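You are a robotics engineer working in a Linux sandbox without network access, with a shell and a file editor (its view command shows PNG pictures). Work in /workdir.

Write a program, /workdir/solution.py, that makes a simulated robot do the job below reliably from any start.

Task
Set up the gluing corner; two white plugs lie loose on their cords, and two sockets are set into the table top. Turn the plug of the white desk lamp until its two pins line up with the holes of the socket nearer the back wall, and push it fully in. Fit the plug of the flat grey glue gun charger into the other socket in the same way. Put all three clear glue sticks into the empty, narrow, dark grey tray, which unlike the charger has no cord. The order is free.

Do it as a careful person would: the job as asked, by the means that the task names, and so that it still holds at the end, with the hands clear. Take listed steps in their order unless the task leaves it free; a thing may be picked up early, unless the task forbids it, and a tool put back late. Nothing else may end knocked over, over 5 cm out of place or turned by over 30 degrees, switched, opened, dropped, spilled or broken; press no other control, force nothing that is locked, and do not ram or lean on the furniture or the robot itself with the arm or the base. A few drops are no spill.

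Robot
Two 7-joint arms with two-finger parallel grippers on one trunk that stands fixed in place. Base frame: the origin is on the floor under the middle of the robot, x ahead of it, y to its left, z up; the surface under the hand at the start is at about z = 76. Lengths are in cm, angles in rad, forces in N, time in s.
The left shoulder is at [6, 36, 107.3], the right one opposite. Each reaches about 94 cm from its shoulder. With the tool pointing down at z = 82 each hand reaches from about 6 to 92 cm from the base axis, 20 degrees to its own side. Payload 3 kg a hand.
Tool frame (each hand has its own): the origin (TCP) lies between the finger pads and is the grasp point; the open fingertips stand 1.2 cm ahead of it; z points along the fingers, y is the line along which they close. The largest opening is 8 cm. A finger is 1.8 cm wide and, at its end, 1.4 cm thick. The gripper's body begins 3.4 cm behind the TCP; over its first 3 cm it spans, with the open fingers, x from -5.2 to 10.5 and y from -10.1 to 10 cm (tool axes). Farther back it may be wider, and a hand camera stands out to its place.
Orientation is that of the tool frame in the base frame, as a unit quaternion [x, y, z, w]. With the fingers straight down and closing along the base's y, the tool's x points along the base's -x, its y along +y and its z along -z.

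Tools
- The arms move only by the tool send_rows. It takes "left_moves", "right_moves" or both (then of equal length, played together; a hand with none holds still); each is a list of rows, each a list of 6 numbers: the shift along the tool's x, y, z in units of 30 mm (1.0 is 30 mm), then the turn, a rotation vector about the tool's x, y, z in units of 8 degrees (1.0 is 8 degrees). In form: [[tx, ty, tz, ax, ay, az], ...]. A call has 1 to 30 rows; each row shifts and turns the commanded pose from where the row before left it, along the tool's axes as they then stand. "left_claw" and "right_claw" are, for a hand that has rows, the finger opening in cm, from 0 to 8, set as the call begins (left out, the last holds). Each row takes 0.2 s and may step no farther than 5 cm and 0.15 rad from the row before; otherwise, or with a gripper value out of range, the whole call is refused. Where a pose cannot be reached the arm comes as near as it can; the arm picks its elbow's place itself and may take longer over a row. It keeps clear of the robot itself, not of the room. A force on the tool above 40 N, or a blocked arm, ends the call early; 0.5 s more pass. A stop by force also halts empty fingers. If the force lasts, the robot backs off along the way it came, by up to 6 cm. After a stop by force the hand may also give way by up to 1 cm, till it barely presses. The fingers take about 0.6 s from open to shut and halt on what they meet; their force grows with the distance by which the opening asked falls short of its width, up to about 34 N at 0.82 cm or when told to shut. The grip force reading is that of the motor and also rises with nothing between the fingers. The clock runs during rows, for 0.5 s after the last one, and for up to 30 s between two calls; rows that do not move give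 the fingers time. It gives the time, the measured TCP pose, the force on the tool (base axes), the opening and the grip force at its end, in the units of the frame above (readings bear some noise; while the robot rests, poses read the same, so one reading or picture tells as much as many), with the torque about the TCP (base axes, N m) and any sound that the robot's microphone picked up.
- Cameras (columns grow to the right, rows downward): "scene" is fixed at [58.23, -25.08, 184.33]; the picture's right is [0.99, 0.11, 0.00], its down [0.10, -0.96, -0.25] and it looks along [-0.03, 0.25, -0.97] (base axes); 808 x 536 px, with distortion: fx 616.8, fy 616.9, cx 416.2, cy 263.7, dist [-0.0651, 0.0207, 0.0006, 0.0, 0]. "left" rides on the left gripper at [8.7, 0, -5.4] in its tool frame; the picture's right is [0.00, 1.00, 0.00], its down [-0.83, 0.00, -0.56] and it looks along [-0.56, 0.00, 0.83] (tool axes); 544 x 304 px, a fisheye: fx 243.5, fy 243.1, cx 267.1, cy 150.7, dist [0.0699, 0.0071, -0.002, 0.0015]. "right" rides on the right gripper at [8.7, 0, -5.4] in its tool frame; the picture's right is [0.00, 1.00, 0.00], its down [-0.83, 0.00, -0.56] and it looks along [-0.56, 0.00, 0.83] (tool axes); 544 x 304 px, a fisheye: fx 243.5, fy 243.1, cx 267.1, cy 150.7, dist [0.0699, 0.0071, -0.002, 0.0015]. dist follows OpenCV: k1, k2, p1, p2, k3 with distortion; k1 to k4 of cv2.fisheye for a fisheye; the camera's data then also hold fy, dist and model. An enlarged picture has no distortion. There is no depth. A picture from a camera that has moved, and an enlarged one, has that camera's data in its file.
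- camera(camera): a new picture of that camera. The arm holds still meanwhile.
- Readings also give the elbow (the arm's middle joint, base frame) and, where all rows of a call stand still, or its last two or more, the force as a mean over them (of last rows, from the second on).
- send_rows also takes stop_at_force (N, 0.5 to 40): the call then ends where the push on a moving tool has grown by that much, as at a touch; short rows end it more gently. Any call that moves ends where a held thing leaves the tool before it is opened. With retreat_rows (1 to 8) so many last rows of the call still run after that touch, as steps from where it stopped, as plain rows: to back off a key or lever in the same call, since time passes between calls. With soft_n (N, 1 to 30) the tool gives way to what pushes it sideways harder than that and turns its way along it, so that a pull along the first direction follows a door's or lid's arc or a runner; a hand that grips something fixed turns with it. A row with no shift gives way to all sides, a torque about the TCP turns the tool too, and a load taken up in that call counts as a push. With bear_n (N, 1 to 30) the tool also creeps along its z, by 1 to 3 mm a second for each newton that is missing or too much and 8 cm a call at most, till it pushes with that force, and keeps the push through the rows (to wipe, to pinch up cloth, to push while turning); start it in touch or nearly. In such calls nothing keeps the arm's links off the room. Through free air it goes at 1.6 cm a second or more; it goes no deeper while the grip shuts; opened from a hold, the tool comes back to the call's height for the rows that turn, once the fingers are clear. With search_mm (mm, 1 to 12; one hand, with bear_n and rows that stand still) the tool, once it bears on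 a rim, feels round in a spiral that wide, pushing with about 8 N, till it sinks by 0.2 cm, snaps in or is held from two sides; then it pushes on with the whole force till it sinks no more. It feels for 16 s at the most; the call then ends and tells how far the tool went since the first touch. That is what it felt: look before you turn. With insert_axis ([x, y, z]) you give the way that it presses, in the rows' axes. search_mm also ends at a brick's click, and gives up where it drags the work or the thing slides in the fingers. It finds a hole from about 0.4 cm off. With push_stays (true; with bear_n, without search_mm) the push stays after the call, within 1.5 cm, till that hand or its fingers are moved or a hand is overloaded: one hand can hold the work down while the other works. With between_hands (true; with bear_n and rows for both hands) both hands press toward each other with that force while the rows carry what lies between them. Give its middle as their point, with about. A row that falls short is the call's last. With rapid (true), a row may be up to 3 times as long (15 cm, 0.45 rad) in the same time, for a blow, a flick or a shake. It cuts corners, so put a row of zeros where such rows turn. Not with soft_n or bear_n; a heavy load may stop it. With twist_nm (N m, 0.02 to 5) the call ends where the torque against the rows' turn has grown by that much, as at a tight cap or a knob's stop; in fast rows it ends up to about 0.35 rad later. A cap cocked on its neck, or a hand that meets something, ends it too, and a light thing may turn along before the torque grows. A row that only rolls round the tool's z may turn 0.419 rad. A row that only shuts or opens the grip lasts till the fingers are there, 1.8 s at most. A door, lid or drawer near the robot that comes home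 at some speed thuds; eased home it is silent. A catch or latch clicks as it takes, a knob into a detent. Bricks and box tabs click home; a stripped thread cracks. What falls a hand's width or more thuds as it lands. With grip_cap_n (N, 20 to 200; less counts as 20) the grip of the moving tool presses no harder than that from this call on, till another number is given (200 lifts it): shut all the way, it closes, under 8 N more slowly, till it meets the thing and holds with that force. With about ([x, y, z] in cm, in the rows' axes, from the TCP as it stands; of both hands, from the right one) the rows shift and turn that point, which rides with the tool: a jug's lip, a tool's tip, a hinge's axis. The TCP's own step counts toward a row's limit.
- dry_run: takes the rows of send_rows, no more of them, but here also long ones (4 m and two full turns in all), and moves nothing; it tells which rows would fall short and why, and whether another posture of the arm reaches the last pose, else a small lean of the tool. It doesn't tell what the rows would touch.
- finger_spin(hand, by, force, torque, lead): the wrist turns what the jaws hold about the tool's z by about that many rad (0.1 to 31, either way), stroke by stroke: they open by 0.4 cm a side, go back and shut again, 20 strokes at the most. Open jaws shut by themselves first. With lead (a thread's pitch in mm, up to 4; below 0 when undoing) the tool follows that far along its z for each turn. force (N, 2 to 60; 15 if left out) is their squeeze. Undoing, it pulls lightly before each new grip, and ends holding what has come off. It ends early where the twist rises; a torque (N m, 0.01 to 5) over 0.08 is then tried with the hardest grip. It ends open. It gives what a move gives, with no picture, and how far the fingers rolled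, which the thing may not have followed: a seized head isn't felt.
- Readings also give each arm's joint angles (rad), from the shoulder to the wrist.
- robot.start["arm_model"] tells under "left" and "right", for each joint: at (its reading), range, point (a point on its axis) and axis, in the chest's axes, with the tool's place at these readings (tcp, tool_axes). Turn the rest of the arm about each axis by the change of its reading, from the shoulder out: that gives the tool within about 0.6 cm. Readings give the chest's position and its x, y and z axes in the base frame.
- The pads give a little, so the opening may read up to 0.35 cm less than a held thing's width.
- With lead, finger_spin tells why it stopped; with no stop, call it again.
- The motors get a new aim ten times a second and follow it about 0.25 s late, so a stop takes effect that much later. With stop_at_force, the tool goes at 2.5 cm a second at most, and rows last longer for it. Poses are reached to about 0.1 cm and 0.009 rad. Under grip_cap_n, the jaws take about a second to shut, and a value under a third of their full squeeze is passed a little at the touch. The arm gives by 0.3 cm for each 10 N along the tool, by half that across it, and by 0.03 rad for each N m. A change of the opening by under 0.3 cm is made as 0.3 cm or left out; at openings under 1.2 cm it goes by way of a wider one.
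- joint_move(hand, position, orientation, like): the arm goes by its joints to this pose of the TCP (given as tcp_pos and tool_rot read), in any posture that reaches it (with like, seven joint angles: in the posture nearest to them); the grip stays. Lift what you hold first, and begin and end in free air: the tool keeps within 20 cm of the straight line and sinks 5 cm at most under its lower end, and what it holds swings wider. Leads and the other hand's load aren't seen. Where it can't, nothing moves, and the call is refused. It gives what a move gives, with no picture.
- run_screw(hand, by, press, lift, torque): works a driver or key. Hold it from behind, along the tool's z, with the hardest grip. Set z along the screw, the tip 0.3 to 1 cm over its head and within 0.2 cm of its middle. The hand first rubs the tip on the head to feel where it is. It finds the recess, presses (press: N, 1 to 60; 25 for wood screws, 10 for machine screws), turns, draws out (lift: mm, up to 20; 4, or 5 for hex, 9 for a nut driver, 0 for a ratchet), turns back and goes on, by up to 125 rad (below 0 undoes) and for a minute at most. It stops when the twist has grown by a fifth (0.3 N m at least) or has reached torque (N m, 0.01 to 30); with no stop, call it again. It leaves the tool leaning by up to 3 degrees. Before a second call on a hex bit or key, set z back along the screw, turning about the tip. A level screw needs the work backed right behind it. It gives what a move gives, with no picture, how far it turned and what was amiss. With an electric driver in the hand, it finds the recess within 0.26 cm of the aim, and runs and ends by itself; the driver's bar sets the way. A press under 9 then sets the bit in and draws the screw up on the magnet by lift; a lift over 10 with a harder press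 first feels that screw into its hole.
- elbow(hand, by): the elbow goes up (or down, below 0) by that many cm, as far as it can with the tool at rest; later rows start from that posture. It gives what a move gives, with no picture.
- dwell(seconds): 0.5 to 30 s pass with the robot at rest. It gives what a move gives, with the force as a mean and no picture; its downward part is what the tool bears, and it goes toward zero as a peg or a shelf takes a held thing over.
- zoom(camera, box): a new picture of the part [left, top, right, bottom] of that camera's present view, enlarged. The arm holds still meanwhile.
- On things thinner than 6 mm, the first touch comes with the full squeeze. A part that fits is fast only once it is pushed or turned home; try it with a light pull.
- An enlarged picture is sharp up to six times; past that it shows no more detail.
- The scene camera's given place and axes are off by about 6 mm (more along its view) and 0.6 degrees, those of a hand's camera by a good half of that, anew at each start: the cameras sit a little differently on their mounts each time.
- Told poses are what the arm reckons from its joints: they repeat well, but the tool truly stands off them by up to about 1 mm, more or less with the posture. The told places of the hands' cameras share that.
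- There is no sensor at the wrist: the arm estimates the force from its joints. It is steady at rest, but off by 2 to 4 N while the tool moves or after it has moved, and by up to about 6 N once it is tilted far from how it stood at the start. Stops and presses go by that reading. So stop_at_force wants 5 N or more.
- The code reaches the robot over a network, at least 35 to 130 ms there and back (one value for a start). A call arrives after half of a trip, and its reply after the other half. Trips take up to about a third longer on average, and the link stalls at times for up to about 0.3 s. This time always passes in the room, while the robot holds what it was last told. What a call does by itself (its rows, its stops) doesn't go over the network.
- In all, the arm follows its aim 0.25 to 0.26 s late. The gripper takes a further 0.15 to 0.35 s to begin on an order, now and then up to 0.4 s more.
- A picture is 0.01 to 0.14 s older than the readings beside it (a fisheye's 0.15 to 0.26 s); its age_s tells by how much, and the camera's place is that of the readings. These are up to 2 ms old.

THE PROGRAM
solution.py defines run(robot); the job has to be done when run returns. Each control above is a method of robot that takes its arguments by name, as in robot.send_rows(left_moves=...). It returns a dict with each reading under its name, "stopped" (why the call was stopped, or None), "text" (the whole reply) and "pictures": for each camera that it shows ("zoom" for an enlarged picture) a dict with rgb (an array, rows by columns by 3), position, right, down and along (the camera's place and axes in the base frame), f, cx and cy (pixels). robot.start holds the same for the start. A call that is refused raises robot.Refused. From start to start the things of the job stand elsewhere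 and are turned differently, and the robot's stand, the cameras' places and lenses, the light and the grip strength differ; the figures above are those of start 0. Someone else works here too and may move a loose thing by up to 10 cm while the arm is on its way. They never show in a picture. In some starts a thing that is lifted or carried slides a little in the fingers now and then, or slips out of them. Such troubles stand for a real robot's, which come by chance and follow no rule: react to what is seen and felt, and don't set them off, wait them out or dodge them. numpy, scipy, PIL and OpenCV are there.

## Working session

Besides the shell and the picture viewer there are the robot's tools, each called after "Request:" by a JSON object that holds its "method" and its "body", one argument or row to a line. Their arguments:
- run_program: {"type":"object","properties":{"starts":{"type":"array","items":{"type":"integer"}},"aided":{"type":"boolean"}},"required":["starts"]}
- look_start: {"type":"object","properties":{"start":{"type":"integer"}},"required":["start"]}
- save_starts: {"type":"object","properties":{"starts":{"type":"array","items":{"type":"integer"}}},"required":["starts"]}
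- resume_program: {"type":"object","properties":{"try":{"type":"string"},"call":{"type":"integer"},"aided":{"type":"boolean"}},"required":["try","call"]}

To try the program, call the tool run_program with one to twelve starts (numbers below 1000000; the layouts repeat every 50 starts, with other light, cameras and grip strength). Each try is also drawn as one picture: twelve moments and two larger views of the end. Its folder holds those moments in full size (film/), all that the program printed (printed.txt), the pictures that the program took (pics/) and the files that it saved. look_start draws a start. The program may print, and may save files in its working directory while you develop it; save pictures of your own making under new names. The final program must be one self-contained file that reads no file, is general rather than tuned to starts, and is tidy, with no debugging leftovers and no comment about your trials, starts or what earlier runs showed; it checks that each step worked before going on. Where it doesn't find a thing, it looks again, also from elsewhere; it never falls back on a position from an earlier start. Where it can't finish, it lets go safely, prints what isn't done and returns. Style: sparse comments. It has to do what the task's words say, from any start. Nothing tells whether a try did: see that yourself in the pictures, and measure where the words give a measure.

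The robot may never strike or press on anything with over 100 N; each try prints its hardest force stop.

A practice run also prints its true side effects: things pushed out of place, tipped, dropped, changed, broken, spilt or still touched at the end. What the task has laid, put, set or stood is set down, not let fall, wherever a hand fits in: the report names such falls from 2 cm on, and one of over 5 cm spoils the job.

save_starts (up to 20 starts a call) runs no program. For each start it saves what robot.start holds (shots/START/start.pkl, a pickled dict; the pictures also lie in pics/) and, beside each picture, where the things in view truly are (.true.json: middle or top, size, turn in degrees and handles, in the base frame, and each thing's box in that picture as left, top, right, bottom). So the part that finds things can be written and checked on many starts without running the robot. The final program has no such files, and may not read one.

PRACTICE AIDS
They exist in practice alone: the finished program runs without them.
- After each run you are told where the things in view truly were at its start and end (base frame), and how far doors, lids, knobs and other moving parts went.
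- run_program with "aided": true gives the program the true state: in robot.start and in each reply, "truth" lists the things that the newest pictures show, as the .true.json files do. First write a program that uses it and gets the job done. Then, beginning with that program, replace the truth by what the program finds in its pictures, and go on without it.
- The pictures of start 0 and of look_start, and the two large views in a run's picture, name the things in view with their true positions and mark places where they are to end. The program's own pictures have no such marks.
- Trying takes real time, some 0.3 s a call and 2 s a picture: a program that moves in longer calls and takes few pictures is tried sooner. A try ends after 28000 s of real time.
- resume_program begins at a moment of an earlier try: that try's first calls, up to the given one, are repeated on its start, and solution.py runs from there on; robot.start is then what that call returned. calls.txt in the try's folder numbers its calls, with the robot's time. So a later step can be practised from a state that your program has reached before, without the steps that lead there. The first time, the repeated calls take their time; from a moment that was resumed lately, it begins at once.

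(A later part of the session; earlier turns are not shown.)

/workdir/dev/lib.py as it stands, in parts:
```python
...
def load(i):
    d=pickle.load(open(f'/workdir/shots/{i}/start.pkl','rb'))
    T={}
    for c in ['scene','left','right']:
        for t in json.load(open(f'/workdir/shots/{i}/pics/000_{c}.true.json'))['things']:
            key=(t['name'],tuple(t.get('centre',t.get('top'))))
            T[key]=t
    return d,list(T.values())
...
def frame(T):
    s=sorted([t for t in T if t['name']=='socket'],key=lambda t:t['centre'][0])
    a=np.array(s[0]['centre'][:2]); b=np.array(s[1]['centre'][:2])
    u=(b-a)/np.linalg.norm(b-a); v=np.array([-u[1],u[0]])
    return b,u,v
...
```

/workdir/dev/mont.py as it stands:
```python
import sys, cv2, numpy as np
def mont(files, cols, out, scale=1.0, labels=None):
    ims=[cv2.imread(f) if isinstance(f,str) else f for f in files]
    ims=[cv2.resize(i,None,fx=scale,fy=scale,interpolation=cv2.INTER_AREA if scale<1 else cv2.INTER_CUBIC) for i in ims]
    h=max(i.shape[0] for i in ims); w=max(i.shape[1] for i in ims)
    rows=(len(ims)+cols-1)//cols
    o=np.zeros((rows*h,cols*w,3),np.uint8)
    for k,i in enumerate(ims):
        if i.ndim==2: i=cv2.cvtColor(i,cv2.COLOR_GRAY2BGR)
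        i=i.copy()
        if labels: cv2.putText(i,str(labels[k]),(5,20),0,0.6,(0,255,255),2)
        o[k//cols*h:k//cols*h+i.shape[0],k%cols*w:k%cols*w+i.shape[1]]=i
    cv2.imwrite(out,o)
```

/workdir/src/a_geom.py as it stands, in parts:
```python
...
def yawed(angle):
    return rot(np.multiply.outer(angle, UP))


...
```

Request:
{"method": "run_program", "body": {
  "starts": [102,103,104,105,106,107,108,111,118,120,138,143],
  "aided": true
}}

```text
start 102: the program ran to its end; ended at 8 s after 12 calls; force stops 0; side effects: none; picture: runs/009_start102/film.png
truly, at the start (base frame, cm): glue gun charger plug middle [79.3, -26.6, 78.1], turned 95.0 degrees; socket middle [71.6, -22.1, 75.8], turned -97.0 degrees; craft lamp plug middle [92.2, -16.7, 78.1], turned -158.0 degrees; socket middle [90.9, -24.3, 75.8], turned -97.0 degrees; hot glue stick middle [29.6, 26.9, 76.3], turned 158.0 degrees; glue stick tray top [38.2, 4.5, 76.2], turned 117.0 degrees; hot glue stick middle [29.0, -8.4, 76.3], turned -57.0 degrees; hot glue stick middle [25.9, 5.3, 76.3], turned 130.0 degrees; polishing cloth middle [65.0, -57.7, 88.3], its own corners [[53.8, -43.2, 88.3], [50.5, -67.9, 88.3], [75.5, -71.6, 88.3], [78.8, -46.9, 88.4]], 100% lying open; silicone glue mat middle [60.3, 22.1, 76.1], turned -94.0 degrees; spray paint button middle [86.8, -47.0, 104.4], slid to -0.0 (shut 0.0, open 0.2); silver spray paint middle [86.8, -47.0, 95.8], turned -97.0 degrees; glue stick tray middle [38.2, 4.5, 76.9], turned 117.0 degrees; glue gun charger cord middle [84.7, -22.8, 77.9]; spray bottle trigger middle [84.6, -57.2, 110.5], turned to -0.0 degrees (shut 0.0, open 20.0); lamp arm middle [87.8, 23.0, 117.2], turned to -60.0 degrees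 (shut -60.0, open 60.0)
truly, at the end (base frame, cm): glue gun charger plug middle [79.3, -26.6, 78.1], turned 95.0 degrees; socket middle [71.6, -22.1, 75.8], turned -97.0 degrees; craft lamp plug middle [92.2, -16.7, 78.1], turned -158.0 degrees; socket middle [90.9, -24.3, 75.8], turned -97.0 degrees; hot glue stick middle [29.6, 26.9, 76.3], turned 158.0 degrees; glue stick tray top [38.2, 4.5, 76.2], turned 117.0 degrees; hot glue stick middle [29.0, -8.4, 76.3], turned -57.0 degrees; hot glue stick middle [25.9, 5.3, 76.3], turned 130.0 degrees; glue stick tray middle [38.2, 4.5, 76.9], turned 117.0 degrees; glue gun trigger middle [42.5, 47.5, 83.6], slid to -0.0 (shut 0.0, open 0.8); cordless glue gun middle [42.3, 45.6, 82.4], turned -97.0 degrees; three-stone rhinestone strip middle [58.9, 62.2, 76.1], turned -151.0 degrees; jewelled butterfly candle holder middle [65.6, 56.5, 77.8], turned 147.0 degrees; four-stone rhinestone strip middle [61.7, 64.7, 76.1], turned 99.0 degrees; four-stone rhinestone strip middle [62.3, 65.0, 76.1], turned 101.0 degrees; four-stone rhinestone strip middle [62.8, 65.1, 76.1], turned 99.0 degrees
truly, parts that move: spray paint button slides from 0 (shut) to 2 (open) mm: -0 at the start, -0 to -0 on the way, -0 at the end; spray bottle trigger turns from 0 (shut) to 20 (open) degrees: -0 at the start, -0 to -0 on the way, -0 at the end; lamp arm turns from -60 (shut) to 60 (open) degrees: -60 at the start, -60 to -60 on the way, -60 at the end; glue gun trigger slides from 0 (shut) to 8 (open) mm: -0 at the start, -0 to -0 on the way, -0 at the end

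start 103: the program ran to its end; ended at 7 s after 10 calls; force stops 0; side effects: none; picture: runs/009_start103/film.png
truly, at the start (base frame, cm): glue gun charger plug middle [66.4, -6.9, 78.1], turned 128.0 degrees; socket middle [68.7, -32.6, 75.8], turned -137.0 degrees; craft lamp plug middle [78.1, -16.7, 78.1], turned 52.0 degrees; socket middle [82.1, -46.8, 75.8], turned -137.0 degrees; hot glue stick middle [72.2, 40.5, 76.3], turned 71.0 degrees; glue stick tray top [59.8, 6.8, 76.2], turned -80.0 degrees; hot glue stick middle [39.4, -5.5, 76.3], turned 43.0 degrees; hot glue stick middle [64.2, 19.5, 76.3], turned 16.0 degrees; glue gun charger middle [72.6, -24.9, 77.6], turned 100.0 degrees; glue stick tray middle [59.8, 6.8, 76.9], turned -80.0 degrees; glue gun charger cord middle [71.1, -9.9, 76.9]; polishing cloth middle [40.8, -55.7, 88.3], its own corners [[41.5, -37.4, 88.3], [23.1, -54.2, 88.3], [39.9, -73.1, 88.3], [58.3, -56.3, 88.4]], 100% lying open; glue gun trigger middle [91.1, 39.3, 83.6], slid to -0.0 (shut 0.0, open 0.8); spray paint button middle [64.3, -61.5, 104.4], slid to -0.0 (shut 0.0, open 0.2); silver spray paint middle [64.3, -61.5, 95.8], turned -137.0 degrees; cordless glue gun middle [89.8, 38.1, 82.4], turned -137.0 degrees
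truly, at the end (base frame, cm): glue gun charger plug middle [66.4, -6.9, 78.1], turned 128.0 degrees; socket middle [68.7, -32.6, 75.8], turned -137.0 degrees; craft lamp plug middle [78.1, -16.7, 78.1], turned 52.0 degrees; socket middle [82.1, -46.8, 75.8], turned -137.0 degrees; hot glue stick middle [72.2, 40.5, 76.3], turned 71.0 degrees; glue stick tray top [59.8, 6.8, 76.2], turned -80.0 degrees; hot glue stick middle [39.4, -5.5, 76.3], turned 43.0 degrees; hot glue stick middle [64.2, 19.5, 76.3], turned 16.0 degrees; glue stick tray middle [59.8, 6.8, 76.9], turned -80.0 degrees; glue gun charger cord middle [71.1, -9.9, 76.9]; glue gun charger middle [72.6, -24.9, 77.6], turned 100.0 degrees
truly, parts that move: glue gun trigger slides from 0 (shut) to 8 (open) mm: -0 at the start, -0 to -0 on the way, -0 at the end; spray paint button slides from 0 (shut) to 2 (open) mm: -0 at the start, -0 to -0 on the way, -0 at the end; spray bottle trigger turns from 0 (shut) to 20 (open) degrees: -0 at the start, -0 to -0 on the way, -0 at the end; third left findings cabinet drawer slides from 0 (shut) to 125 (open) mm: 0 at the start, 0 to 0 on the way, 0 at the end; top craft chest drawer slides from 0 (shut) to 343 (open) mm: 0 at the start, 0 to 0 on the way, 0 at the end; bottom left findings cabinet drawer slides from 0 (shut) to 125 (open) mm: 0 at the start, 0 to 0 on the way, 0 at the end

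start 104: the program ran to its end; ended at 6 s after 10 calls; force stops 0; side effects: none; picture: runs/009_start104/film.png
truly, at the start (base frame, cm): glue gun charger plug middle [81.9, -12.8, 78.1], turned -110.0 degrees; socket middle [76.1, -26.1, 75.8], turned -89.0 degrees; craft lamp plug middle [87.2, -23.1, 78.1], turned 35.0 degrees; socket middle [95.6, -26.0, 75.8], turned -89.0 degrees; hot glue stick middle [37.3, -2.8, 76.3], turned -83.0 degrees; glue stick tray top [32.1, 11.8, 76.2], turned 172.0 degrees; hot glue stick middle [42.6, -19.2, 76.3], turned 109.0 degrees; hot glue stick middle [30.3, -4.3, 76.3], turned -104.0 degrees; silicone glue mat middle [59.3, 16.3, 76.1], turned -87.0 degrees; glue stick tray middle [32.1, 11.8, 76.9], turned 172.0 degrees; glue gun switch middle [38.4, 41.1, 89.1], slid to 0.0 (shut 0.0, open 0.7); cordless glue gun middle [38.4, 37.3, 82.4], turned -89.0 degrees; glue gun charger middle [57.5, -12.4, 77.0], turned -16.0 degrees; lamp arm middle [86.4, 20.6, 117.2], turned to -60.0 degrees (shut -60.0, open 60.0); glue gun charger cord middle [71.5, -11.4, 77.0]; polishing cloth middle [74.1, -62.3, 88.3], its own corners [[61.1, -49.4, 88.3], [61.0, -74.3, 88.3], [86.2, -74.8, 88.3], [86.4, -49.8, 88.4]], 100% lying open
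truly, at the end (base frame, cm): glue gun charger plug middle [81.9, -12.8, 78.1], turned -110.0 degrees; socket middle [76.1, -26.1, 75.8], turned -89.0 degrees; craft lamp plug middle [87.2, -23.1, 78.1], turned 35.0 degrees; socket middle [95.6, -26.0, 75.8], turned -89.0 degrees; hot glue stick middle [37.3, -2.8, 76.3], turned -83.0 degrees; glue stick tray top [32.1, 11.8, 76.2], turned 172.0 degrees; hot glue stick middle [42.6, -19.2, 76.3], turned 109.0 degrees; hot glue stick middle [30.3, -4.3, 76.3], turned -104.0 degrees; glue gun switch middle [38.4, 41.1, 89.1], slid to 0.0 (shut 0.0, open 0.7); glue gun charger middle [57.5, -12.4, 77.0], turned -16.0 degrees; glue gun trigger middle [38.4, 39.1, 83.6], slid to -0.0 (shut 0.0, open 0.8); cordless glue gun middle [38.4, 37.3, 82.4], turned -89.0 degrees; glue gun charger cord middle [71.5, -11.4, 77.0]; jewelled butterfly candle holder middle [60.2, 51.0, 77.8], turned 155.0 degrees; glue stick tray middle [32.1, 11.8, 76.9], turned 172.0 degrees; four-stone rhinestone strip middle [55.9, 56.7, 76.1], turned 106.0 degrees
truly, parts that move: glue gun switch slides from 0 (shut) to 7 (open) mm: 0 at the start, 0 to 0 on the way, 0 at the end; lamp arm turns from -60 (shut) to 60 (open) degrees: -60 at the start, -60 to -60 on the way, -60 at the end; tweezers leg turns from 0 (shut) to 4 (open) degrees: -0 at the start, -0 to -0 on the way, -0 at the end; glue gun trigger slides from 0 (shut) to 8 (open) mm: -0 at the start, -0 to -0 on the way, -0 at the end

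start 105: the program ran to its end; ended at 8 s after 12 calls; force stops 0; side effects: none; picture: runs/009_start105/film.png
truly, at the start (base frame, cm): glue gun charger plug middle [67.6, 2.5, 78.1], turned 169.0 degrees; socket middle [74.8, -16.9, 75.8], turned -87.0 degrees; craft lamp plug middle [85.9, -12.4, 78.0], turned -101.0 degrees; socket middle [94.2, -15.9, 75.8], turned -87.0 degrees; hot glue stick middle [42.0, 3.2, 76.3], turned 132.0 degrees; glue stick tray top [29.6, 19.0, 76.2], turned 108.0 degrees; hot glue stick middle [27.6, -10.4, 76.3], turned -132.0 degrees; hot glue stick middle [41.2, 20.8, 76.3], turned -51.0 degrees; silicone glue mat middle [56.1, 24.7, 76.1], turned -84.0 degrees; lamp arm middle [83.0, 30.3, 117.2], turned to -60.0 degrees (shut -60.0, open 60.0); glue stick tray middle [29.6, 19.0, 76.9], turned 108.0 degrees; glue gun trigger middle [34.2, 46.6, 83.6], slid to -0.0 (shut 0.0, open 0.8); glue gun charger cord middle [73.3, 3.8, 77.1]; cordless glue gun middle [34.3, 44.8, 82.4], turned -87.0 degrees; plain butterfly candle holder middle [85.3, 28.7, 81.4], turned -95.0 degrees; polishing cloth middle [74.4, -53.2, 88.3], its own corners [[60.9, -40.8, 88.3], [61.9, -65.7, 88.3], [87.1, -65.0, 88.3], [86.1, -40.1, 88.4]], 100% lying open
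truly, at the end (base frame, cm): glue gun charger plug middle [67.6, 2.5, 78.1], turned 169.0 degrees; socket middle [74.8, -16.9, 75.8], turned -87.0 degrees; craft lamp plug middle [85.9, -12.4, 78.0], turned -101.0 degrees; socket middle [94.2, -15.9, 75.8], turned -87.0 degrees; hot glue stick middle [42.0, 3.2, 76.3], turned 132.0 degrees; glue stick tray top [29.6, 19.0, 76.2], turned 108.0 degrees; hot glue stick middle [27.6, -10.4, 76.3], turned -132.0 degrees; hot glue stick middle [41.2, 20.8, 76.3], turned -51.0 degrees; glue gun trigger middle [34.2, 46.6, 83.6], slid to -0.0 (shut 0.0, open 0.8); glue stick tray middle [29.6, 19.0, 76.9], turned 108.0 degrees; cordless glue gun middle [34.3, 44.8, 82.4], turned -87.0 degrees; silicone glue mat middle [56.1, 24.7, 76.1], turned -84.0 degrees; glue gun charger cord middle [73.3, 3.8, 77.1]; jewelled butterfly candle holder middle [55.5, 59.4, 77.8], turned 157.0 degrees; three-stone rhinestone strip middle [47.8, 64.0, 76.1], turned -141.0 degrees; four-stone rhinestone strip middle [50.9, 64.9, 76.1], turned 109.0 degrees
truly, parts that move: lamp arm turns from -60 (shut) to 60 (open) degrees: -60 at the start, -60 to -60 on the way, -60 at the end; glue gun trigger slides from 0 (shut) to 8 (open) mm: -0 at the start, -0 to -0 on the way, -0 at the end

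start 106: the program ran to its end; ended at 7 s after 12 calls; force stops 0; side effects: none; picture: runs/009_start106/film.png
truly, at the start (base frame, cm): glue gun charger plug middle [79.1, -17.2, 78.1], turned 24.0 degrees; socket middle [75.4, -27.4, 75.8], turned -130.0 degrees; craft lamp plug middle [86.2, -32.1, 77.8], turned 141.0 degrees; socket middle [90.3, -40.0, 75.8], turned -130.0 degrees; hot glue stick middle [65.7, 36.5, 76.3], turned -117.0 degrees; glue stick tray top [61.9, 8.5, 76.2], turned -120.0 degrees; hot glue stick middle [65.8, -3.7, 76.3], turned -127.0 degrees; hot glue stick middle [52.7, 19.0, 76.3], turned 93.0 degrees; glue stick tray middle [61.9, 8.5, 76.9], turned -120.0 degrees; polishing cloth middle [50.3, -53.6, 88.3], its own corners [[48.9, -35.4, 88.3], [32.6, -54.2, 88.3], [51.4, -70.9, 88.3], [67.8, -52.1, 88.4]], 100% lying open; spray paint button middle [74.3, -56.6, 104.4], slid to -0.0 (shut 0.0, open 0.2); silver spray paint middle [74.3, -56.6, 95.8], turned -130.0 degrees
truly, at the end (base frame, cm): glue gun charger plug middle [79.1, -17.2, 78.1], turned 24.0 degrees; socket middle [75.4, -27.4, 75.8], turned -130.0 degrees; craft lamp plug middle [86.2, -32.1, 77.8], turned 141.0 degrees; socket middle [90.3, -40.0, 75.8], turned -130.0 degrees; hot glue stick middle [65.7, 36.5, 76.3], turned -117.0 degrees; glue stick tray top [61.9, 8.5, 76.2], turned -120.0 degrees; hot glue stick middle [65.8, -3.7, 76.3], turned -127.0 degrees; hot glue stick middle [52.7, 19.0, 76.3], turned 93.0 degrees; glue stick tray middle [61.9, 8.5, 76.9], turned -120.0 degrees; glue gun charger cord middle [85.1, -25.6, 78.4]; silicone glue mat middle [90.2, 15.7, 76.1], turned -128.0 degrees; craft lamp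 cord middle [91.0, -29.8, 77.2]; lamp key middle [100.4, -15.8, 78.0], slid to -0.0 (shut 0.0, open 0.2); craft lamp middle [104.1, -18.9, 95.9], turned -130.0 degrees; glue gun charger middle [98.3, -29.9, 77.5], turned 149.0 degrees
truly, parts that move: spray paint button slides from 0 (shut) to 2 (open) mm: -0 at the start, -0 to -0 on the way, -0 at the end; spray bottle trigger turns from 0 (shut) to 20 (open) degrees: -0 at the start, -0 to -0 on the way, -0 at the end; top craft chest drawer slides from 0 (shut) to 343 (open) mm: 0 at the start, 0 to 0 on the way, 0 at the end; second left findings cabinet drawer slides from 0 (shut) to 125 (open) mm: 0 at the start, 0 to 0 on the way, 0 at the end; lamp key slides from 0 (shut) to 2 (open) mm: -0 at the start, -0 to -0 on the way, -0 at the end

start 107: the program ran to its end; ended at 7 s after 10 calls; force stops 0; side effects: none; picture: runs/009_start107/film.png
truly, at the start (base frame, cm): glue gun charger plug middle [89.1, -8.9, 78.1], turned 3.0 degrees; socket middle [75.8, -25.6, 75.8], turned -128.0 degrees; craft lamp plug middle [85.0, -32.3, 78.1], turned 161.0 degrees; socket middle [91.2, -37.7, 75.8], turned -128.0 degrees; hot glue stick middle [68.8, 32.7, 76.3], turned 148.0 degrees; glue stick tray top [65.0, 11.0, 76.2], turned 34.0 degrees; hot glue stick middle [52.6, 15.1, 76.3], turned -68.0 degrees; hot glue stick middle [61.0, 28.4, 76.3], turned -51.0 degrees; polishing cloth middle [51.6, -52.6, 88.3], its own corners [[49.7, -34.4, 88.3], [33.9, -53.7, 88.3], [53.3, -69.9, 88.3], [69.0, -50.5, 88.4]], 100% lying open; glue stick tray middle [65.0, 11.0, 76.9], turned 34.0 degrees; silver spray paint middle [75.8, -54.8, 95.8], turned -128.0 degrees; spray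 paint button middle [75.8, -54.8, 104.4], slid to -0.0 (shut 0.0, open 0.2); spray bottle middle [66.3, -65.2, 101.5], turned -128.0 degrees; glue gun charger cord middle [89.0, -19.0, 77.4]; silicone glue mat middle [89.3, 18.0, 76.1], turned -126.0 degrees; craft lamp cord middle [91.9, -27.3, 77.2]
truly, at the end (base frame, cm): glue gun charger plug middle [89.1, -8.9, 78.1], turned 3.0 degrees; socket middle [75.8, -25.6, 75.8], turned -128.0 degrees; craft lamp plug middle [85.0, -32.3, 78.1], turned 161.0 degrees; socket middle [91.2, -37.7, 75.8], turned -128.0 degrees; hot glue stick middle [68.8, 32.7, 76.3], turned 148.0 degrees; glue stick tray top [65.0, 11.0, 76.2], turned 34.0 degrees; hot glue stick middle [52.6, 15.1, 76.3], turned -68.0 degrees; hot glue stick middle [61.0, 28.4, 76.3], turned -51.0 degrees; glue stick tray middle [65.0, 11.0, 76.9], turned 34.0 degrees; silicone glue mat middle [89.3, 18.0, 76.1], turned -126.0 degrees
truly, parts that move: spray paint button slides from 0 (shut) to 2 (open) mm: -0 at the start, -0 to -0 on the way, -0 at the end; top craft chest drawer slides from 0 (shut) to 343 (open) mm: 0 at the start, 0 to 0 on the way, 0 at the end

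start 108: the program ran to its end; ended at 8 s after 10 calls; force stops 0; side effects: none; picture: runs/009_start108/film.png
truly, at the start (base frame, cm): glue gun charger plug middle [69.8, -36.8, 78.1], turned 133.0 degrees; socket middle [73.4, -32.0, 75.8], turned -130.0 degrees; craft lamp plug middle [95.3, -40.3, 78.1], turned -136.0 degrees; socket middle [88.3, -44.5, 75.8], turned -130.0 degrees; hot glue stick middle [63.5, 26.9, 76.3], turned -8.0 degrees; glue stick tray top [61.8, 7.3, 76.2], turned -53.0 degrees; hot glue stick middle [66.0, -5.4, 76.3], turned -51.0 degrees; hot glue stick middle [48.2, 19.0, 76.3], turned 51.0 degrees; polishing cloth middle [48.3, -58.1, 88.3], its own corners [[46.9, -39.9, 88.3], [30.6, -58.7, 88.3], [49.4, -75.5, 88.3], [65.8, -56.6, 88.4]], 100% lying open; glue stick tray middle [61.8, 7.3, 76.9], turned -53.0 degrees; glue gun charger cord middle [76.3, -30.4, 78.1]; spray paint button middle [72.4, -61.1, 104.4], slid to -0.0 (shut 0.0, open 0.2); silver spray paint middle [72.4, -61.1, 95.8], turned -130.0 degrees
truly, at the end (base frame, cm): glue gun charger plug middle [69.8, -36.8, 78.1], turned 133.0 degrees; socket middle [73.4, -32.0, 75.8], turned -130.0 degrees; craft lamp plug middle [95.3, -40.3, 78.1], turned -136.0 degrees; socket middle [88.3, -44.5, 75.8], turned -130.0 degrees; hot glue stick middle [63.5, 26.9, 76.3], turned -8.0 degrees; glue stick tray top [61.8, 7.3, 76.2], turned -53.0 degrees; hot glue stick middle [66.0, -5.4, 76.3], turned -51.0 degrees; hot glue stick middle [48.2, 19.0, 76.3], turned 51.0 degrees; glue stick tray middle [61.8, 7.3, 76.9], turned -53.0 degrees; glue gun charger cord middle [76.3, -30.4, 78.1]; silicone glue mat middle [88.3, 11.1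, 76.1], turned -128.0 degrees; glue gun charger middle [88.3, -30.0, 77.1], turned -164.0 degrees; lamp key middle [98.4, -20.4, 78.0], slid to -0.0 (shut 0.0, open 0.2); craft lamp cord middle [91.0, -31.9, 79.8]; craft lamp middle [102.1, -23.4, 95.9], turned -130.0 degrees
truly, parts that move: spray paint button slides from 0 (shut) to 2 (open) mm: -0 at the start, -0 to -0 on the way, -0 at the end; spray bottle trigger turns from 0 (shut) to 20 (open) degrees: -0 at the start, -0 to -0 on the way, -0 at the end; top craft chest drawer slides from 0 (shut) to 343 (open) mm: 0 at the start, 0 to 0 on the way, 0 at the end; third left findings cabinet drawer slides from 0 (shut) to 125 (open) mm: 0 at the start, 0 to 0 on the way, 0 at the end; bottom left findings cabinet drawer slides from 0 (shut) to 125 (open) mm: 0 at the start, 0 to 0 on the way, 0 at the end; lamp key slides from 0 (shut) to 2 (open) mm: -0 at the start, -0 to -0 on the way, -0 at the end

start 111: the program ran to its end; ended at 8 s after 12 calls; force stops 0; side effects: none; picture: runs/009_start111/film.png
truly, at the start (base frame, cm): glue gun charger plug middle [88.6, -23.1, 78.1], turned 55.0 degrees; socket middle [75.1, -31.7, 75.8], turned -140.0 degrees; craft lamp plug middle [97.7, -38.5, 78.1], turned 105.0 degrees; socket middle [87.7, -46.6, 75.8], turned -140.0 degrees; hot glue stick middle [92.6, 29.8, 76.3], turned 141.0 degrees; glue stick tray top [77.4, 14.1, 76.2], turned 21.0 degrees; hot glue stick middle [66.1, 5.1, 76.3], turned -159.0 degrees; hot glue stick middle [74.8, 32.3, 76.3], turned -51.0 degrees; polishing cloth middle [46.0, -53.2, 88.3], its own corners [[47.7, -34.9, 88.3], [28.4, -50.7, 88.3], [44.1, -70.4, 88.3], [63.4, -54.7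, 88.4]], 100% lying open; glue stick tray middle [77.4, 14.1, 76.9], turned 21.0 degrees; spray paint button middle [69.1, -60.3, 104.4], slid to -0.0 (shut 0.0, open 0.2); silver spray paint middle [69.1, -60.3, 95.8], turned -140.0 degrees; spray bottle middle [57.7, -68.5, 101.5], turned -140.0 degrees; glue gun charger middle [78.7, -40.5, 77.1], turned 52.0 degrees
truly, at the end (base frame, cm): glue gun charger plug middle [88.6, -23.1, 78.1], turned 55.0 degrees; socket middle [75.1, -31.7, 75.8], turned -140.0 degrees; craft lamp plug middle [97.7, -38.5, 78.1], turned 105.0 degrees; socket middle [87.7, -46.6, 75.8], turned -140.0 degrees; hot glue stick middle [92.6, 29.8, 76.3], turned 141.0 degrees; glue stick tray top [77.4, 14.1, 76.2], turned 21.0 degrees; hot glue stick middle [66.1, 5.1, 76.3], turned -159.0 degrees; hot glue stick middle [74.8, 32.3, 76.3], turned -51.0 degrees; glue stick tray middle [77.4, 14.1, 76.9], turned 21.0 degrees; silicone glue mat middle [97.2, 8.2, 76.1], turned -138.0 degrees; glue gun charger cord middle [88.9, -30.0, 77.3]
truly, parts that move: spray paint button slides from 0 (shut) to 2 (open) mm: -0 at the start, -0 to -0 on the way, -0 at the end; top craft chest drawer slides from 0 (shut) to 343 (open) mm: 0 at the start, 0 to 0 on the way, 0 at the end; bottom left findings cabinet drawer slides from 0 (shut) to 125 (open) mm: 0 at the start, 0 to 0 on the way, 0 at the end

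start 118: the program ran to its end; ended at 9 s after 12 calls; force stops 0; side effects: none; picture: runs/009_start118/film.png
truly, at the start (base frame, cm): glue gun charger plug middle [84.7, -25.9, 78.1], turned 154.0 degrees; socket middle [72.8, -25.3, 75.8], turned -132.0 degrees; craft lamp plug middle [80.2, -10.6, 78.1], turned 43.0 degrees; socket middle [87.3, -38.3, 75.8], turned -132.0 degrees; hot glue stick middle [60.5, 19.9, 76.3], turned 35.0 degrees; glue stick tray top [64.9, 10.9, 76.2], turned 72.0 degrees; hot glue stick middle [50.3, 5.8, 76.3], turned -71.0 degrees; hot glue stick middle [61.3, 31.6, 76.3], turned -16.0 degrees; glue stick tray middle [64.9, 10.9, 76.9], turned 72.0 degrees; polishing cloth middle [46.9, -50.7, 88.3], its own corners [[46.1, -32.4, 88.3], [29.1, -50.7, 88.3], [47.5, -68.0, 88.3], [64.4, -49.7, 88.4]], 100% lying open; spray paint button middle [70.8, -54.4, 104.4], slid to -0.0 (shut 0.0, open 0.2); silver spray paint middle [70.8, -54.4, 95.8], turned -132.0 degrees; glue gun charger middle [71.4, -14.6, 77.0], turned -30.0 degrees; spray bottle middle [60.7, -64.2, 101.5], turned -132.0 degrees; silicone glue mat middle [89.0, 17.3, 76.1], turned -129.0 degrees; glue gun charger cord middle [84.2, -18.7, 77.5]
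truly, at the end (base frame, cm): glue gun charger plug middle [84.7, -25.9, 78.1], turned 154.0 degrees; socket middle [72.8, -25.3, 75.8], turned -132.0 degrees; craft lamp plug middle [80.2, -10.6, 78.1], turned 43.0 degrees; socket middle [87.3, -38.3, 75.8], turned -132.0 degrees; hot glue stick middle [60.5, 19.9, 76.3], turned 35.0 degrees; glue stick tray top [64.9, 10.9, 76.2], turned 72.0 degrees; hot glue stick middle [50.3, 5.8, 76.3], turned -71.0 degrees; hot glue stick middle [61.3, 31.6, 76.3], turned -16.0 degrees; glue stick tray middle [64.9, 10.9, 76.9], turned 72.0 degrees; glue gun charger middle [71.4, -14.6, 77.0], turned -30.0 degrees; silicone glue mat middle [89.0, 17.3, 76.1], turned -129.0 degrees; glue gun charger cord middle [84.2, -18.7, 77.5]
truly, parts that move: spray paint button slides from 0 (shut) to 2 (open) mm: -0 at the start, -0 to -0 on the way, -0 at the end; top craft chest drawer slides from 0 (shut) to 343 (open) mm: 0 at the start, 0 to 0 on the way, 0 at the end; bottom left findings cabinet drawer slides from 0 (shut) to 125 (open) mm: 0 at the start, 0 to 0 on the way, 0 at the end

start 120: the program ran to its end; ended at 8 s after 10 calls; force stops 0; side effects: none; picture: runs/009_start120/film.png
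truly, at the start (base frame, cm): glue gun charger plug middle [74.7, -17.0, 78.1], turned 30.0 degrees; socket middle [75.3, -24.3, 75.8], turned -89.0 degrees; craft lamp plug middle [86.9, -20.6, 78.1], turned -155.0 degrees; socket middle [94.7, -23.8, 75.8], turned -89.0 degrees; hot glue stick middle [35.9, 9.2, 76.3], turned -68.0 degrees; glue stick tray top [43.8, -4.8, 76.2], turned -13.0 degrees; hot glue stick middle [40.5, -28.1, 76.3], turned 18.0 degrees; hot glue stick middle [43.8, 8.1, 76.3], turned 93.0 degrees; glue stick tray middle [43.8, -4.8, 76.9], turned -13.0 degrees; silicone glue mat middle [58.0, 17.9, 76.1], turned -86.0 degrees; glue gun switch middle [36.7, 42.5, 89.1], slid to 0.0 (shut 0.0, open 0.7); polishing cloth middle [73.7, -60.5, 88.3], its own corners [[60.6, -47.7, 88.3], [60.8, -72.6, 88.3], [86.0, -72.7, 88.3], [85.9, -47.8, 88.4]], 100% lying open; glue gun trigger middle [36.8, 40.5, 83.6], slid to -0.0 (shut 0.0, open 0.8); glue gun charger cord middle [82.1, -20.2, 77.7]; cordless glue gun middle [36.8, 38.7, 82.4], turned -89.0 degrees
truly, at the end (base frame, cm): glue gun charger plug middle [74.7, -17.0, 78.1], turned 30.0 degrees; socket middle [75.3, -24.3, 75.8], turned -89.0 degrees; craft lamp plug middle [86.9, -20.6, 78.1], turned -155.0 degrees; socket middle [94.7, -23.8, 75.8], turned -89.0 degrees; hot glue stick middle [35.9, 9.2, 76.3], turned -68.0 degrees; glue stick tray top [43.8, -4.8, 76.2], turned -13.0 degrees; hot glue stick middle [40.5, -28.1, 76.3], turned 18.0 degrees; hot glue stick middle [43.8, 8.1, 76.3], turned 93.0 degrees; glue stick tray middle [43.8, -4.8, 76.9], turned -13.0 degrees; glue gun switch middle [36.7, 42.5, 89.1], slid to 0.0 (shut 0.0, open 0.7); silicone glue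 mat middle [58.0, 17.9, 76.1], turned -86.0 degrees; glue gun trigger middle [36.8, 40.5, 83.6], slid to -0.0 (shut 0.0, open 0.8); cordless glue gun middle [36.8, 38.7, 82.4], turned -89.0 degrees; jewelled butterfly candle holder middle [58.4, 52.7, 77.8], turned 155.0 degrees; large rhinestone sheet middle [56.8, 62.3, 76.0], turned -71.0 degrees; tweezers middle [52.8, 70.2, 76.5], turned 8.0 degrees
truly, parts that move: glue gun switch slides from 0 (shut) to 7 (open) mm: 0 at the start, 0 to 0 on the way, 0 at the end; glue gun trigger slides from 0 (shut) to 8 (open) mm: -0 at the start, -0 to -0 on the way, -0 at the end; tweezers leg turns from 0 (shut) to 4 (open) degrees: -0 at the start, -0 to -0 on the way, -0 at the end

start 138: the program ran to its end; ended at 8 s after 12 calls; force stops 0; side effects: none; picture: runs/009_start138/film.png
truly, at the start (base frame, cm): glue gun charger plug middle [84.0, -14.4, 78.1], turned 97.0 degrees; socket middle [74.7, -25.7, 75.8], turned -129.0 degrees; craft lamp plug middle [86.9, -6.8, 78.1], turned 37.0 degrees; socket middle [90.0, -37.9, 75.8], turned -129.0 degrees; hot glue stick middle [65.7, 24.1, 76.3], turned -175.0 degrees; glue stick tray top [62.8, 9.6, 76.2], turned 51.0 degrees; hot glue stick middle [52.7, -11.5, 76.3], turned 10.0 degrees; hot glue stick middle [53.5, 28.9, 76.3], turned -158.0 degrees; spray paint button middle [74.4, -54.9, 104.4], slid to -0.0 (shut 0.0, open 0.2); silver spray paint middle [74.4, -54.9, 95.8], turned -129.0 degrees; polishing cloth middle [50.3, -52.5, 88.3], its own corners [[48.5, -34.3, 88.3], [32.6, -53.5, 88.3], [51.9, -69.8, 88.3], [67.8, -50.6, 88.4]], 100% lying open; spray bottle trigger middle [67.2, -62.4, 110.5], turned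 to -0.0 degrees (shut 0.0, open 20.0); glue stick tray middle [62.8, 9.6, 76.9], turned 51.0 degrees; spray bottle middle [64.9, -65.2, 101.5], turned -129.0 degrees; silicone glue mat middle [88.5, 17.8, 76.1], turned -126.0 degrees
truly, at the end (base frame, cm): glue gun charger plug middle [84.0, -14.4, 78.1], turned 97.0 degrees; socket middle [74.7, -25.7, 75.8], turned -129.0 degrees; craft lamp plug middle [86.9, -6.8, 78.1], turned 37.0 degrees; socket middle [90.0, -37.9, 75.8], turned -129.0 degrees; hot glue stick middle [65.7, 24.1, 76.3], turned -175.0 degrees; glue stick tray top [62.8, 9.6, 76.2], turned 51.0 degrees; hot glue stick middle [52.7, -11.5, 76.3], turned 10.0 degrees; hot glue stick middle [53.5, 28.9, 76.3], turned -158.0 degrees; glue stick tray middle [62.8, 9.6, 76.9], turned 51.0 degrees; glue gun charger cord middle [91.7, -10.1, 77.8]; craft lamp cord middle [91.9, -17.4, 77.3]; polishing cloth middle [50.3, -52.5, 88.3], its own corners [[48.5, -34.3, 88.3], [32.6, -53.5, 88.3], [51.9, -69.8, 88.3], [67.8, -50.6, 88.4]], 100% lying open
truly, parts that move: spray paint button slides from 0 (shut) to 2 (open) mm: -0 at the start, -0 to -0 on the way, -0 at the end; spray bottle trigger turns from 0 (shut) to 20 (open) degrees: -0 at the start, -0 to -0 on the way, -0 at the end; second left findings cabinet drawer slides from 0 (shut) to 125 (open) mm: 0 at the start, 0 to 0 on the way, 0 at the end; top craft chest drawer slides from 0 (shut) to 343 (open) mm: 0 at the start, 0 to 0 on the way, 0 at the end; top left findings cabinet drawer slides from 0 (shut) to 125 (open) mm: 0 at the start, 0 to 0 on the way, 0 at the end

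start 143: the program ran to its end; ended at 7 s after 12 calls; force stops 0; side effects: none; picture: runs/009_start143/film.png
truly, at the start (base frame, cm): glue gun charger plug middle [83.9, -17.1, 78.1], turned 15.0 degrees; socket middle [76.0, -23.4, 75.8], turned -96.0 degrees; craft lamp plug middle [79.7, -10.5, 78.1], turned -1.0 degrees; socket middle [95.4, -25.6, 75.8], turned -96.0 degrees; hot glue stick middle [36.6, 29.9, 76.3], turned 62.0 degrees; glue stick tray top [45.1, -3.0, 76.2], turned 14.0 degrees; hot glue stick middle [48.6, -24.3, 76.3], turned 84.0 degrees; hot glue stick middle [33.5, 4.4, 76.3], turned -103.0 degrees; silicone glue mat middle [64.6, 20.7, 76.1], turned -94.0 degrees; glue gun switch middle [46.9, 47.9, 89.1], slid to 0.0 (shut 0.0, open 0.7); cordless glue gun middle [46.4, 44.1, 82.4], turned -96.0 degrees; lamp arm middle [92.0, 21.7, 117.2], turned to -60.0 degrees (shut -60.0, open 60.0); glue stick tray middle [45.1, -3.0, 76.9], turned 14.0 degrees; plain butterfly candle holder middle [94.0, 19.8, 81.4], turned -104.0 degrees; polishing cloth middle [69.6, -59.1, 88.3], its own corners [[58.3, -44.6, 88.3], [55.1, -69.4, 88.3], [80.1, -72.9, 88.3], [83.3, -48.2, 88.4]], 100% lying open; glue gun charger middle [83.2, -3.0, 77.0], turned -85.0 degrees
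truly, at the end (base frame, cm): glue gun charger plug middle [83.9, -17.1, 78.1], turned 15.0 degrees; socket middle [76.0, -23.4, 75.8], turned -96.0 degrees; craft lamp plug middle [79.7, -10.5, 78.1], turned -1.0 degrees; socket middle [95.4, -25.6, 75.8], turned -96.0 degrees; hot glue stick middle [36.6, 29.9, 76.3], turned 62.0 degrees; glue stick tray top [45.1, -3.0, 76.2], turned 14.0 degrees; hot glue stick middle [48.6, -24.3, 76.3], turned 84.0 degrees; hot glue stick middle [33.5, 4.4, 76.3], turned -103.0 degrees; glue gun switch middle [46.9, 47.9, 89.1], slid to 0.0 (shut 0.0, open 0.7); glue stick tray middle [45.1, -3.0, 76.9], turned 14.0 degrees; cordless glue gun middle [46.4, 44.1, 82.4], turned -96.0 degrees; glue gun charger cord middle [86.3, -16.4, 79.5]; polishing cloth middle [69.6, -59.1, 88.3], its own corners [[58.3, -44.6, 88.3], [55.1, -69.4, 88.3], [80.1, -72.9, 88.3], [83.3, -48.2, 88.4]], 100% lying open; craft lamp cord middle [87.2, -14.5, 79.1]; jewelled butterfly candle holder middle [69.7, 55.1, 77.8], turned 148.0 degrees; glue gun charger middle [83.2, -3.0, 77.0], turned -85.0 degrees
truly, parts that move: glue gun switch slides from 0 (shut) to 7 (open) mm: 0 at the start, 0 to 0 on the way, 0 at the end; lamp arm turns from -60 (shut) to 60 (open) degrees: -60 at the start, -60 to -60 on the way, -60 at the end
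```

```bash
cd /workdir
cat > src/c_cam.py <<'E'
# ---------------------------------------------------------------- pictures

class View:
    """One picture with its camera."""

    def __init__(self, data):
        self.rgb = data.get("rgb")
        self.position = np.array(data["position"], float)
        axes = np.array([data["right"], data["down"], data["along"]], float)
        self.axes = Rotation.from_matrix(axes).as_matrix()
        self.focal = np.array([data["f"], data.get("fy", data["f"])])
        self.centre = np.array([data["cx"], data["cy"]])
        self.model, self.dist = data.get("model"), data.get("dist")
        self.size = np.array(self.rgb.shape[1::-1])
        self.cache = {}

    def corrected(self, shift, turn):
        """Applies a mounting error, given in the camera's own axes."""
        self.position = self.position + shift @ self.axes
        self.axes = rot(-turn) @ self.axes
        return self

    def project(self, points):
        x, y, z = np.moveaxis((np.asarray(points, float) - self.position) @ self.axes.T, -1, 0)
        k = self.dist
        if self.model == "fisheye":
            r = np.maximum(np.hypot(x, y), 1e-9)
            t = np.arctan2(r, z)
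            scale = t * (1 + k[0] * t ** 2 + k[1] * t ** 4 + k[2] * t ** 6 + k[3] * t ** 8) / r
            a, b = x * scale, y * scale
        else:
            z = np.maximum(z, 1e-3)
            a, b = x / z, y / z
            if self.model == "radial":
                r2 = np.minimum(a * a + b * b, 2.5)
                gain = 1 + k[0] * r2 + k[1] * r2 ** 2 + k[4] * r2 ** 3
                a, b = (a * gain + 2 * k[2] * a * b + k[3] * (r2 + 2 * a * a),
                        b * gain + k[2] * (r2 + 2 * b * b) + 2 * k[3] * a * b)
        return np.stack([a, b], -1) * self.focal + self.centre

    def shows(self, points, border=2):
        px = self.project(points)
        return ((px > border) & (px < self.size - 1 - border)).all(-1)

    def pixel(self, point):
        """Width of a pixel, in cm, at that point."""
        return abs(dot(np.asarray(point) - self.position, self.axes[2])) / self.focal[0]

    def at_height(self, points, z):
        """Where the sight lines through these points meet the height z."""
        ray = np.asarray(points, float) - self.position
        return self.position + ray * ((z - self.position[2]) / ray[..., 2])[..., None]

    def log_grey(self, blur):
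        blur = round(max(blur, 0.7), 1)
        if blur not in self.cache:
            grey = cv2.GaussianBlur(self.rgb.astype(np.float32).mean(2), (0, 0), blur)
            self.cache[blur] = np.log(grey + 6)
        return self.cache[blur]


def sample(image, px):
    px = np.asarray(px)
    flat = ndimage.map_coordinates(image, px.reshape(-1, 2).T[::-1], order=1, mode="nearest")
    return flat.reshape(px.shape[:-1])


class TopView:
    """Pictures redrawn as seen from straight above, on the level plane through origin."""

    def __init__(self, views, origin, angle, x_range, y_range, step):
        self.origin, self.step, self.angle = np.asarray(origin, float), step, angle
        self.axes = yawed(angle).T[:2]
        self.corner = np.array([x_range[0], y_range[0]])
        self.eye = views[0].position
        xs, ys = np.arange(*x_range, step), np.arange(*y_range, step)
        points = self.origin + xs[None, :, None] * self.axes[0] + ys[:, None, None] * self.axes[1]
        total = np.zeros(points.shape, np.float32)
        weight = np.zeros(points.shape[:2], np.float32)
        for view in views:
            px = view.project(points).astype(np.float32)
            inset = np.minimum(px, view.size - 1 - px).min(-1)
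            if inset.max() <= 1:
                continue
            pixel = view.pixel(points[inset > 1].mean(0))
            rgb = view.rgb.astype(np.float32)
            if step > 1.3 * pixel:
                rgb = cv2.GaussianBlur(rgb, (0, 0), 0.45 * step / pixel)
            part = cv2.remap(rgb, px[..., 0], px[..., 1], cv2.INTER_LINEAR)
            share = (np.clip((inset - 1) / 25, 0, 1) / pixel ** 4).astype(np.float32)
            total += part * share[..., None]
            weight += share
        self.seen = weight > 0
        self.rgb = total / np.maximum(weight, 1e-9)[..., None]
        self.rgb[~self.seen] = np.median(self.rgb[self.seen], axis=0) if self.seen.any() else 1
        self.grey = np.log(self.rgb.mean(2) + 6)

    def world(self, px):
        return self.origin + (np.asarray(px, float) * self.step + self.corner) @ self.axes

    def pixels(self, points):
        """Where points show in this view, their height above its plane allowed for."""
        ray = np.asarray(points, float) - self.eye
        on_plane = self.eye + ray * ((self.origin[2] - self.eye[2]) / ray[..., 2])[..., None]
        return ((on_plane - self.origin) @ self.axes.T - self.corner) / self.step

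    def blurred(self, cm):
        return cv2.GaussianBlur(self.grey, (0, 0), cm / self.step)


E
cat > dev/data.py <<'E'
import sys,glob,json,os; sys.path.insert(0,'/workdir/dev')
from lib import load,frame
from mont import mont
def src(*names):
    return ''.join(open(f).read() for f in sorted(glob.glob('/workdir/src/*.py')) if not names or os.path.basename(f)[0] in names)
import cv2, numpy as np
def pic(f):
    d=json.load(open(f[:-4]+'.json')); d['rgb']=cv2.imread(f)[...,::-1].copy(); return d
def runpics(run):
    return [(os.path.basename(f)[:-4],pic(f)) for f in sorted(glob.glob(run+'/pics/*.png'))]
def truth(layout):
    d,T=load(layout%50); o,u,v=frame(T)
    g=lambda n:[t for t in T if t['name']==n and 'centre' in t]
    return dict(o=np.r_[o,76],ang=np.arctan2(u[1],u[0]),lamp=g('craft lamp plug')[0],chg=g('glue gun charger plug')[0],charger=(g('glue gun charger') or [None])[0],tray=(g('glue stick tray') or [None])[0],sticks=g('hot glue stick'),start=d)
def u8(x,lo,hi): return np.clip((x-lo)/(hi-lo)*255,0,255).astype(np.uint8)
E
python3 - <<'E'
import sys; sys.path.insert(0,'/workdir/dev')
from data import *
exec(src())
ims=[];lab=[]
for run in sorted(glob.glob('runs/009*')):
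    n=int(run.split('start')[1]); t=truth(n); P=runpics(run)
    V=[View(p) for k,p in P if 'zoom' in k and p['position'][2]>150]
    tv=TopView(V,t['o']+[0,0,1],t['ang'],(-32,8),(-10,30),0.1)
    ims.append(np.clip(tv.rgb[::-1,:,::-1],0,255).astype(np.uint8)); lab.append(n)
mont(ims,4,'dev/a.png',1,lab)
E
```

```text
(no output)
```

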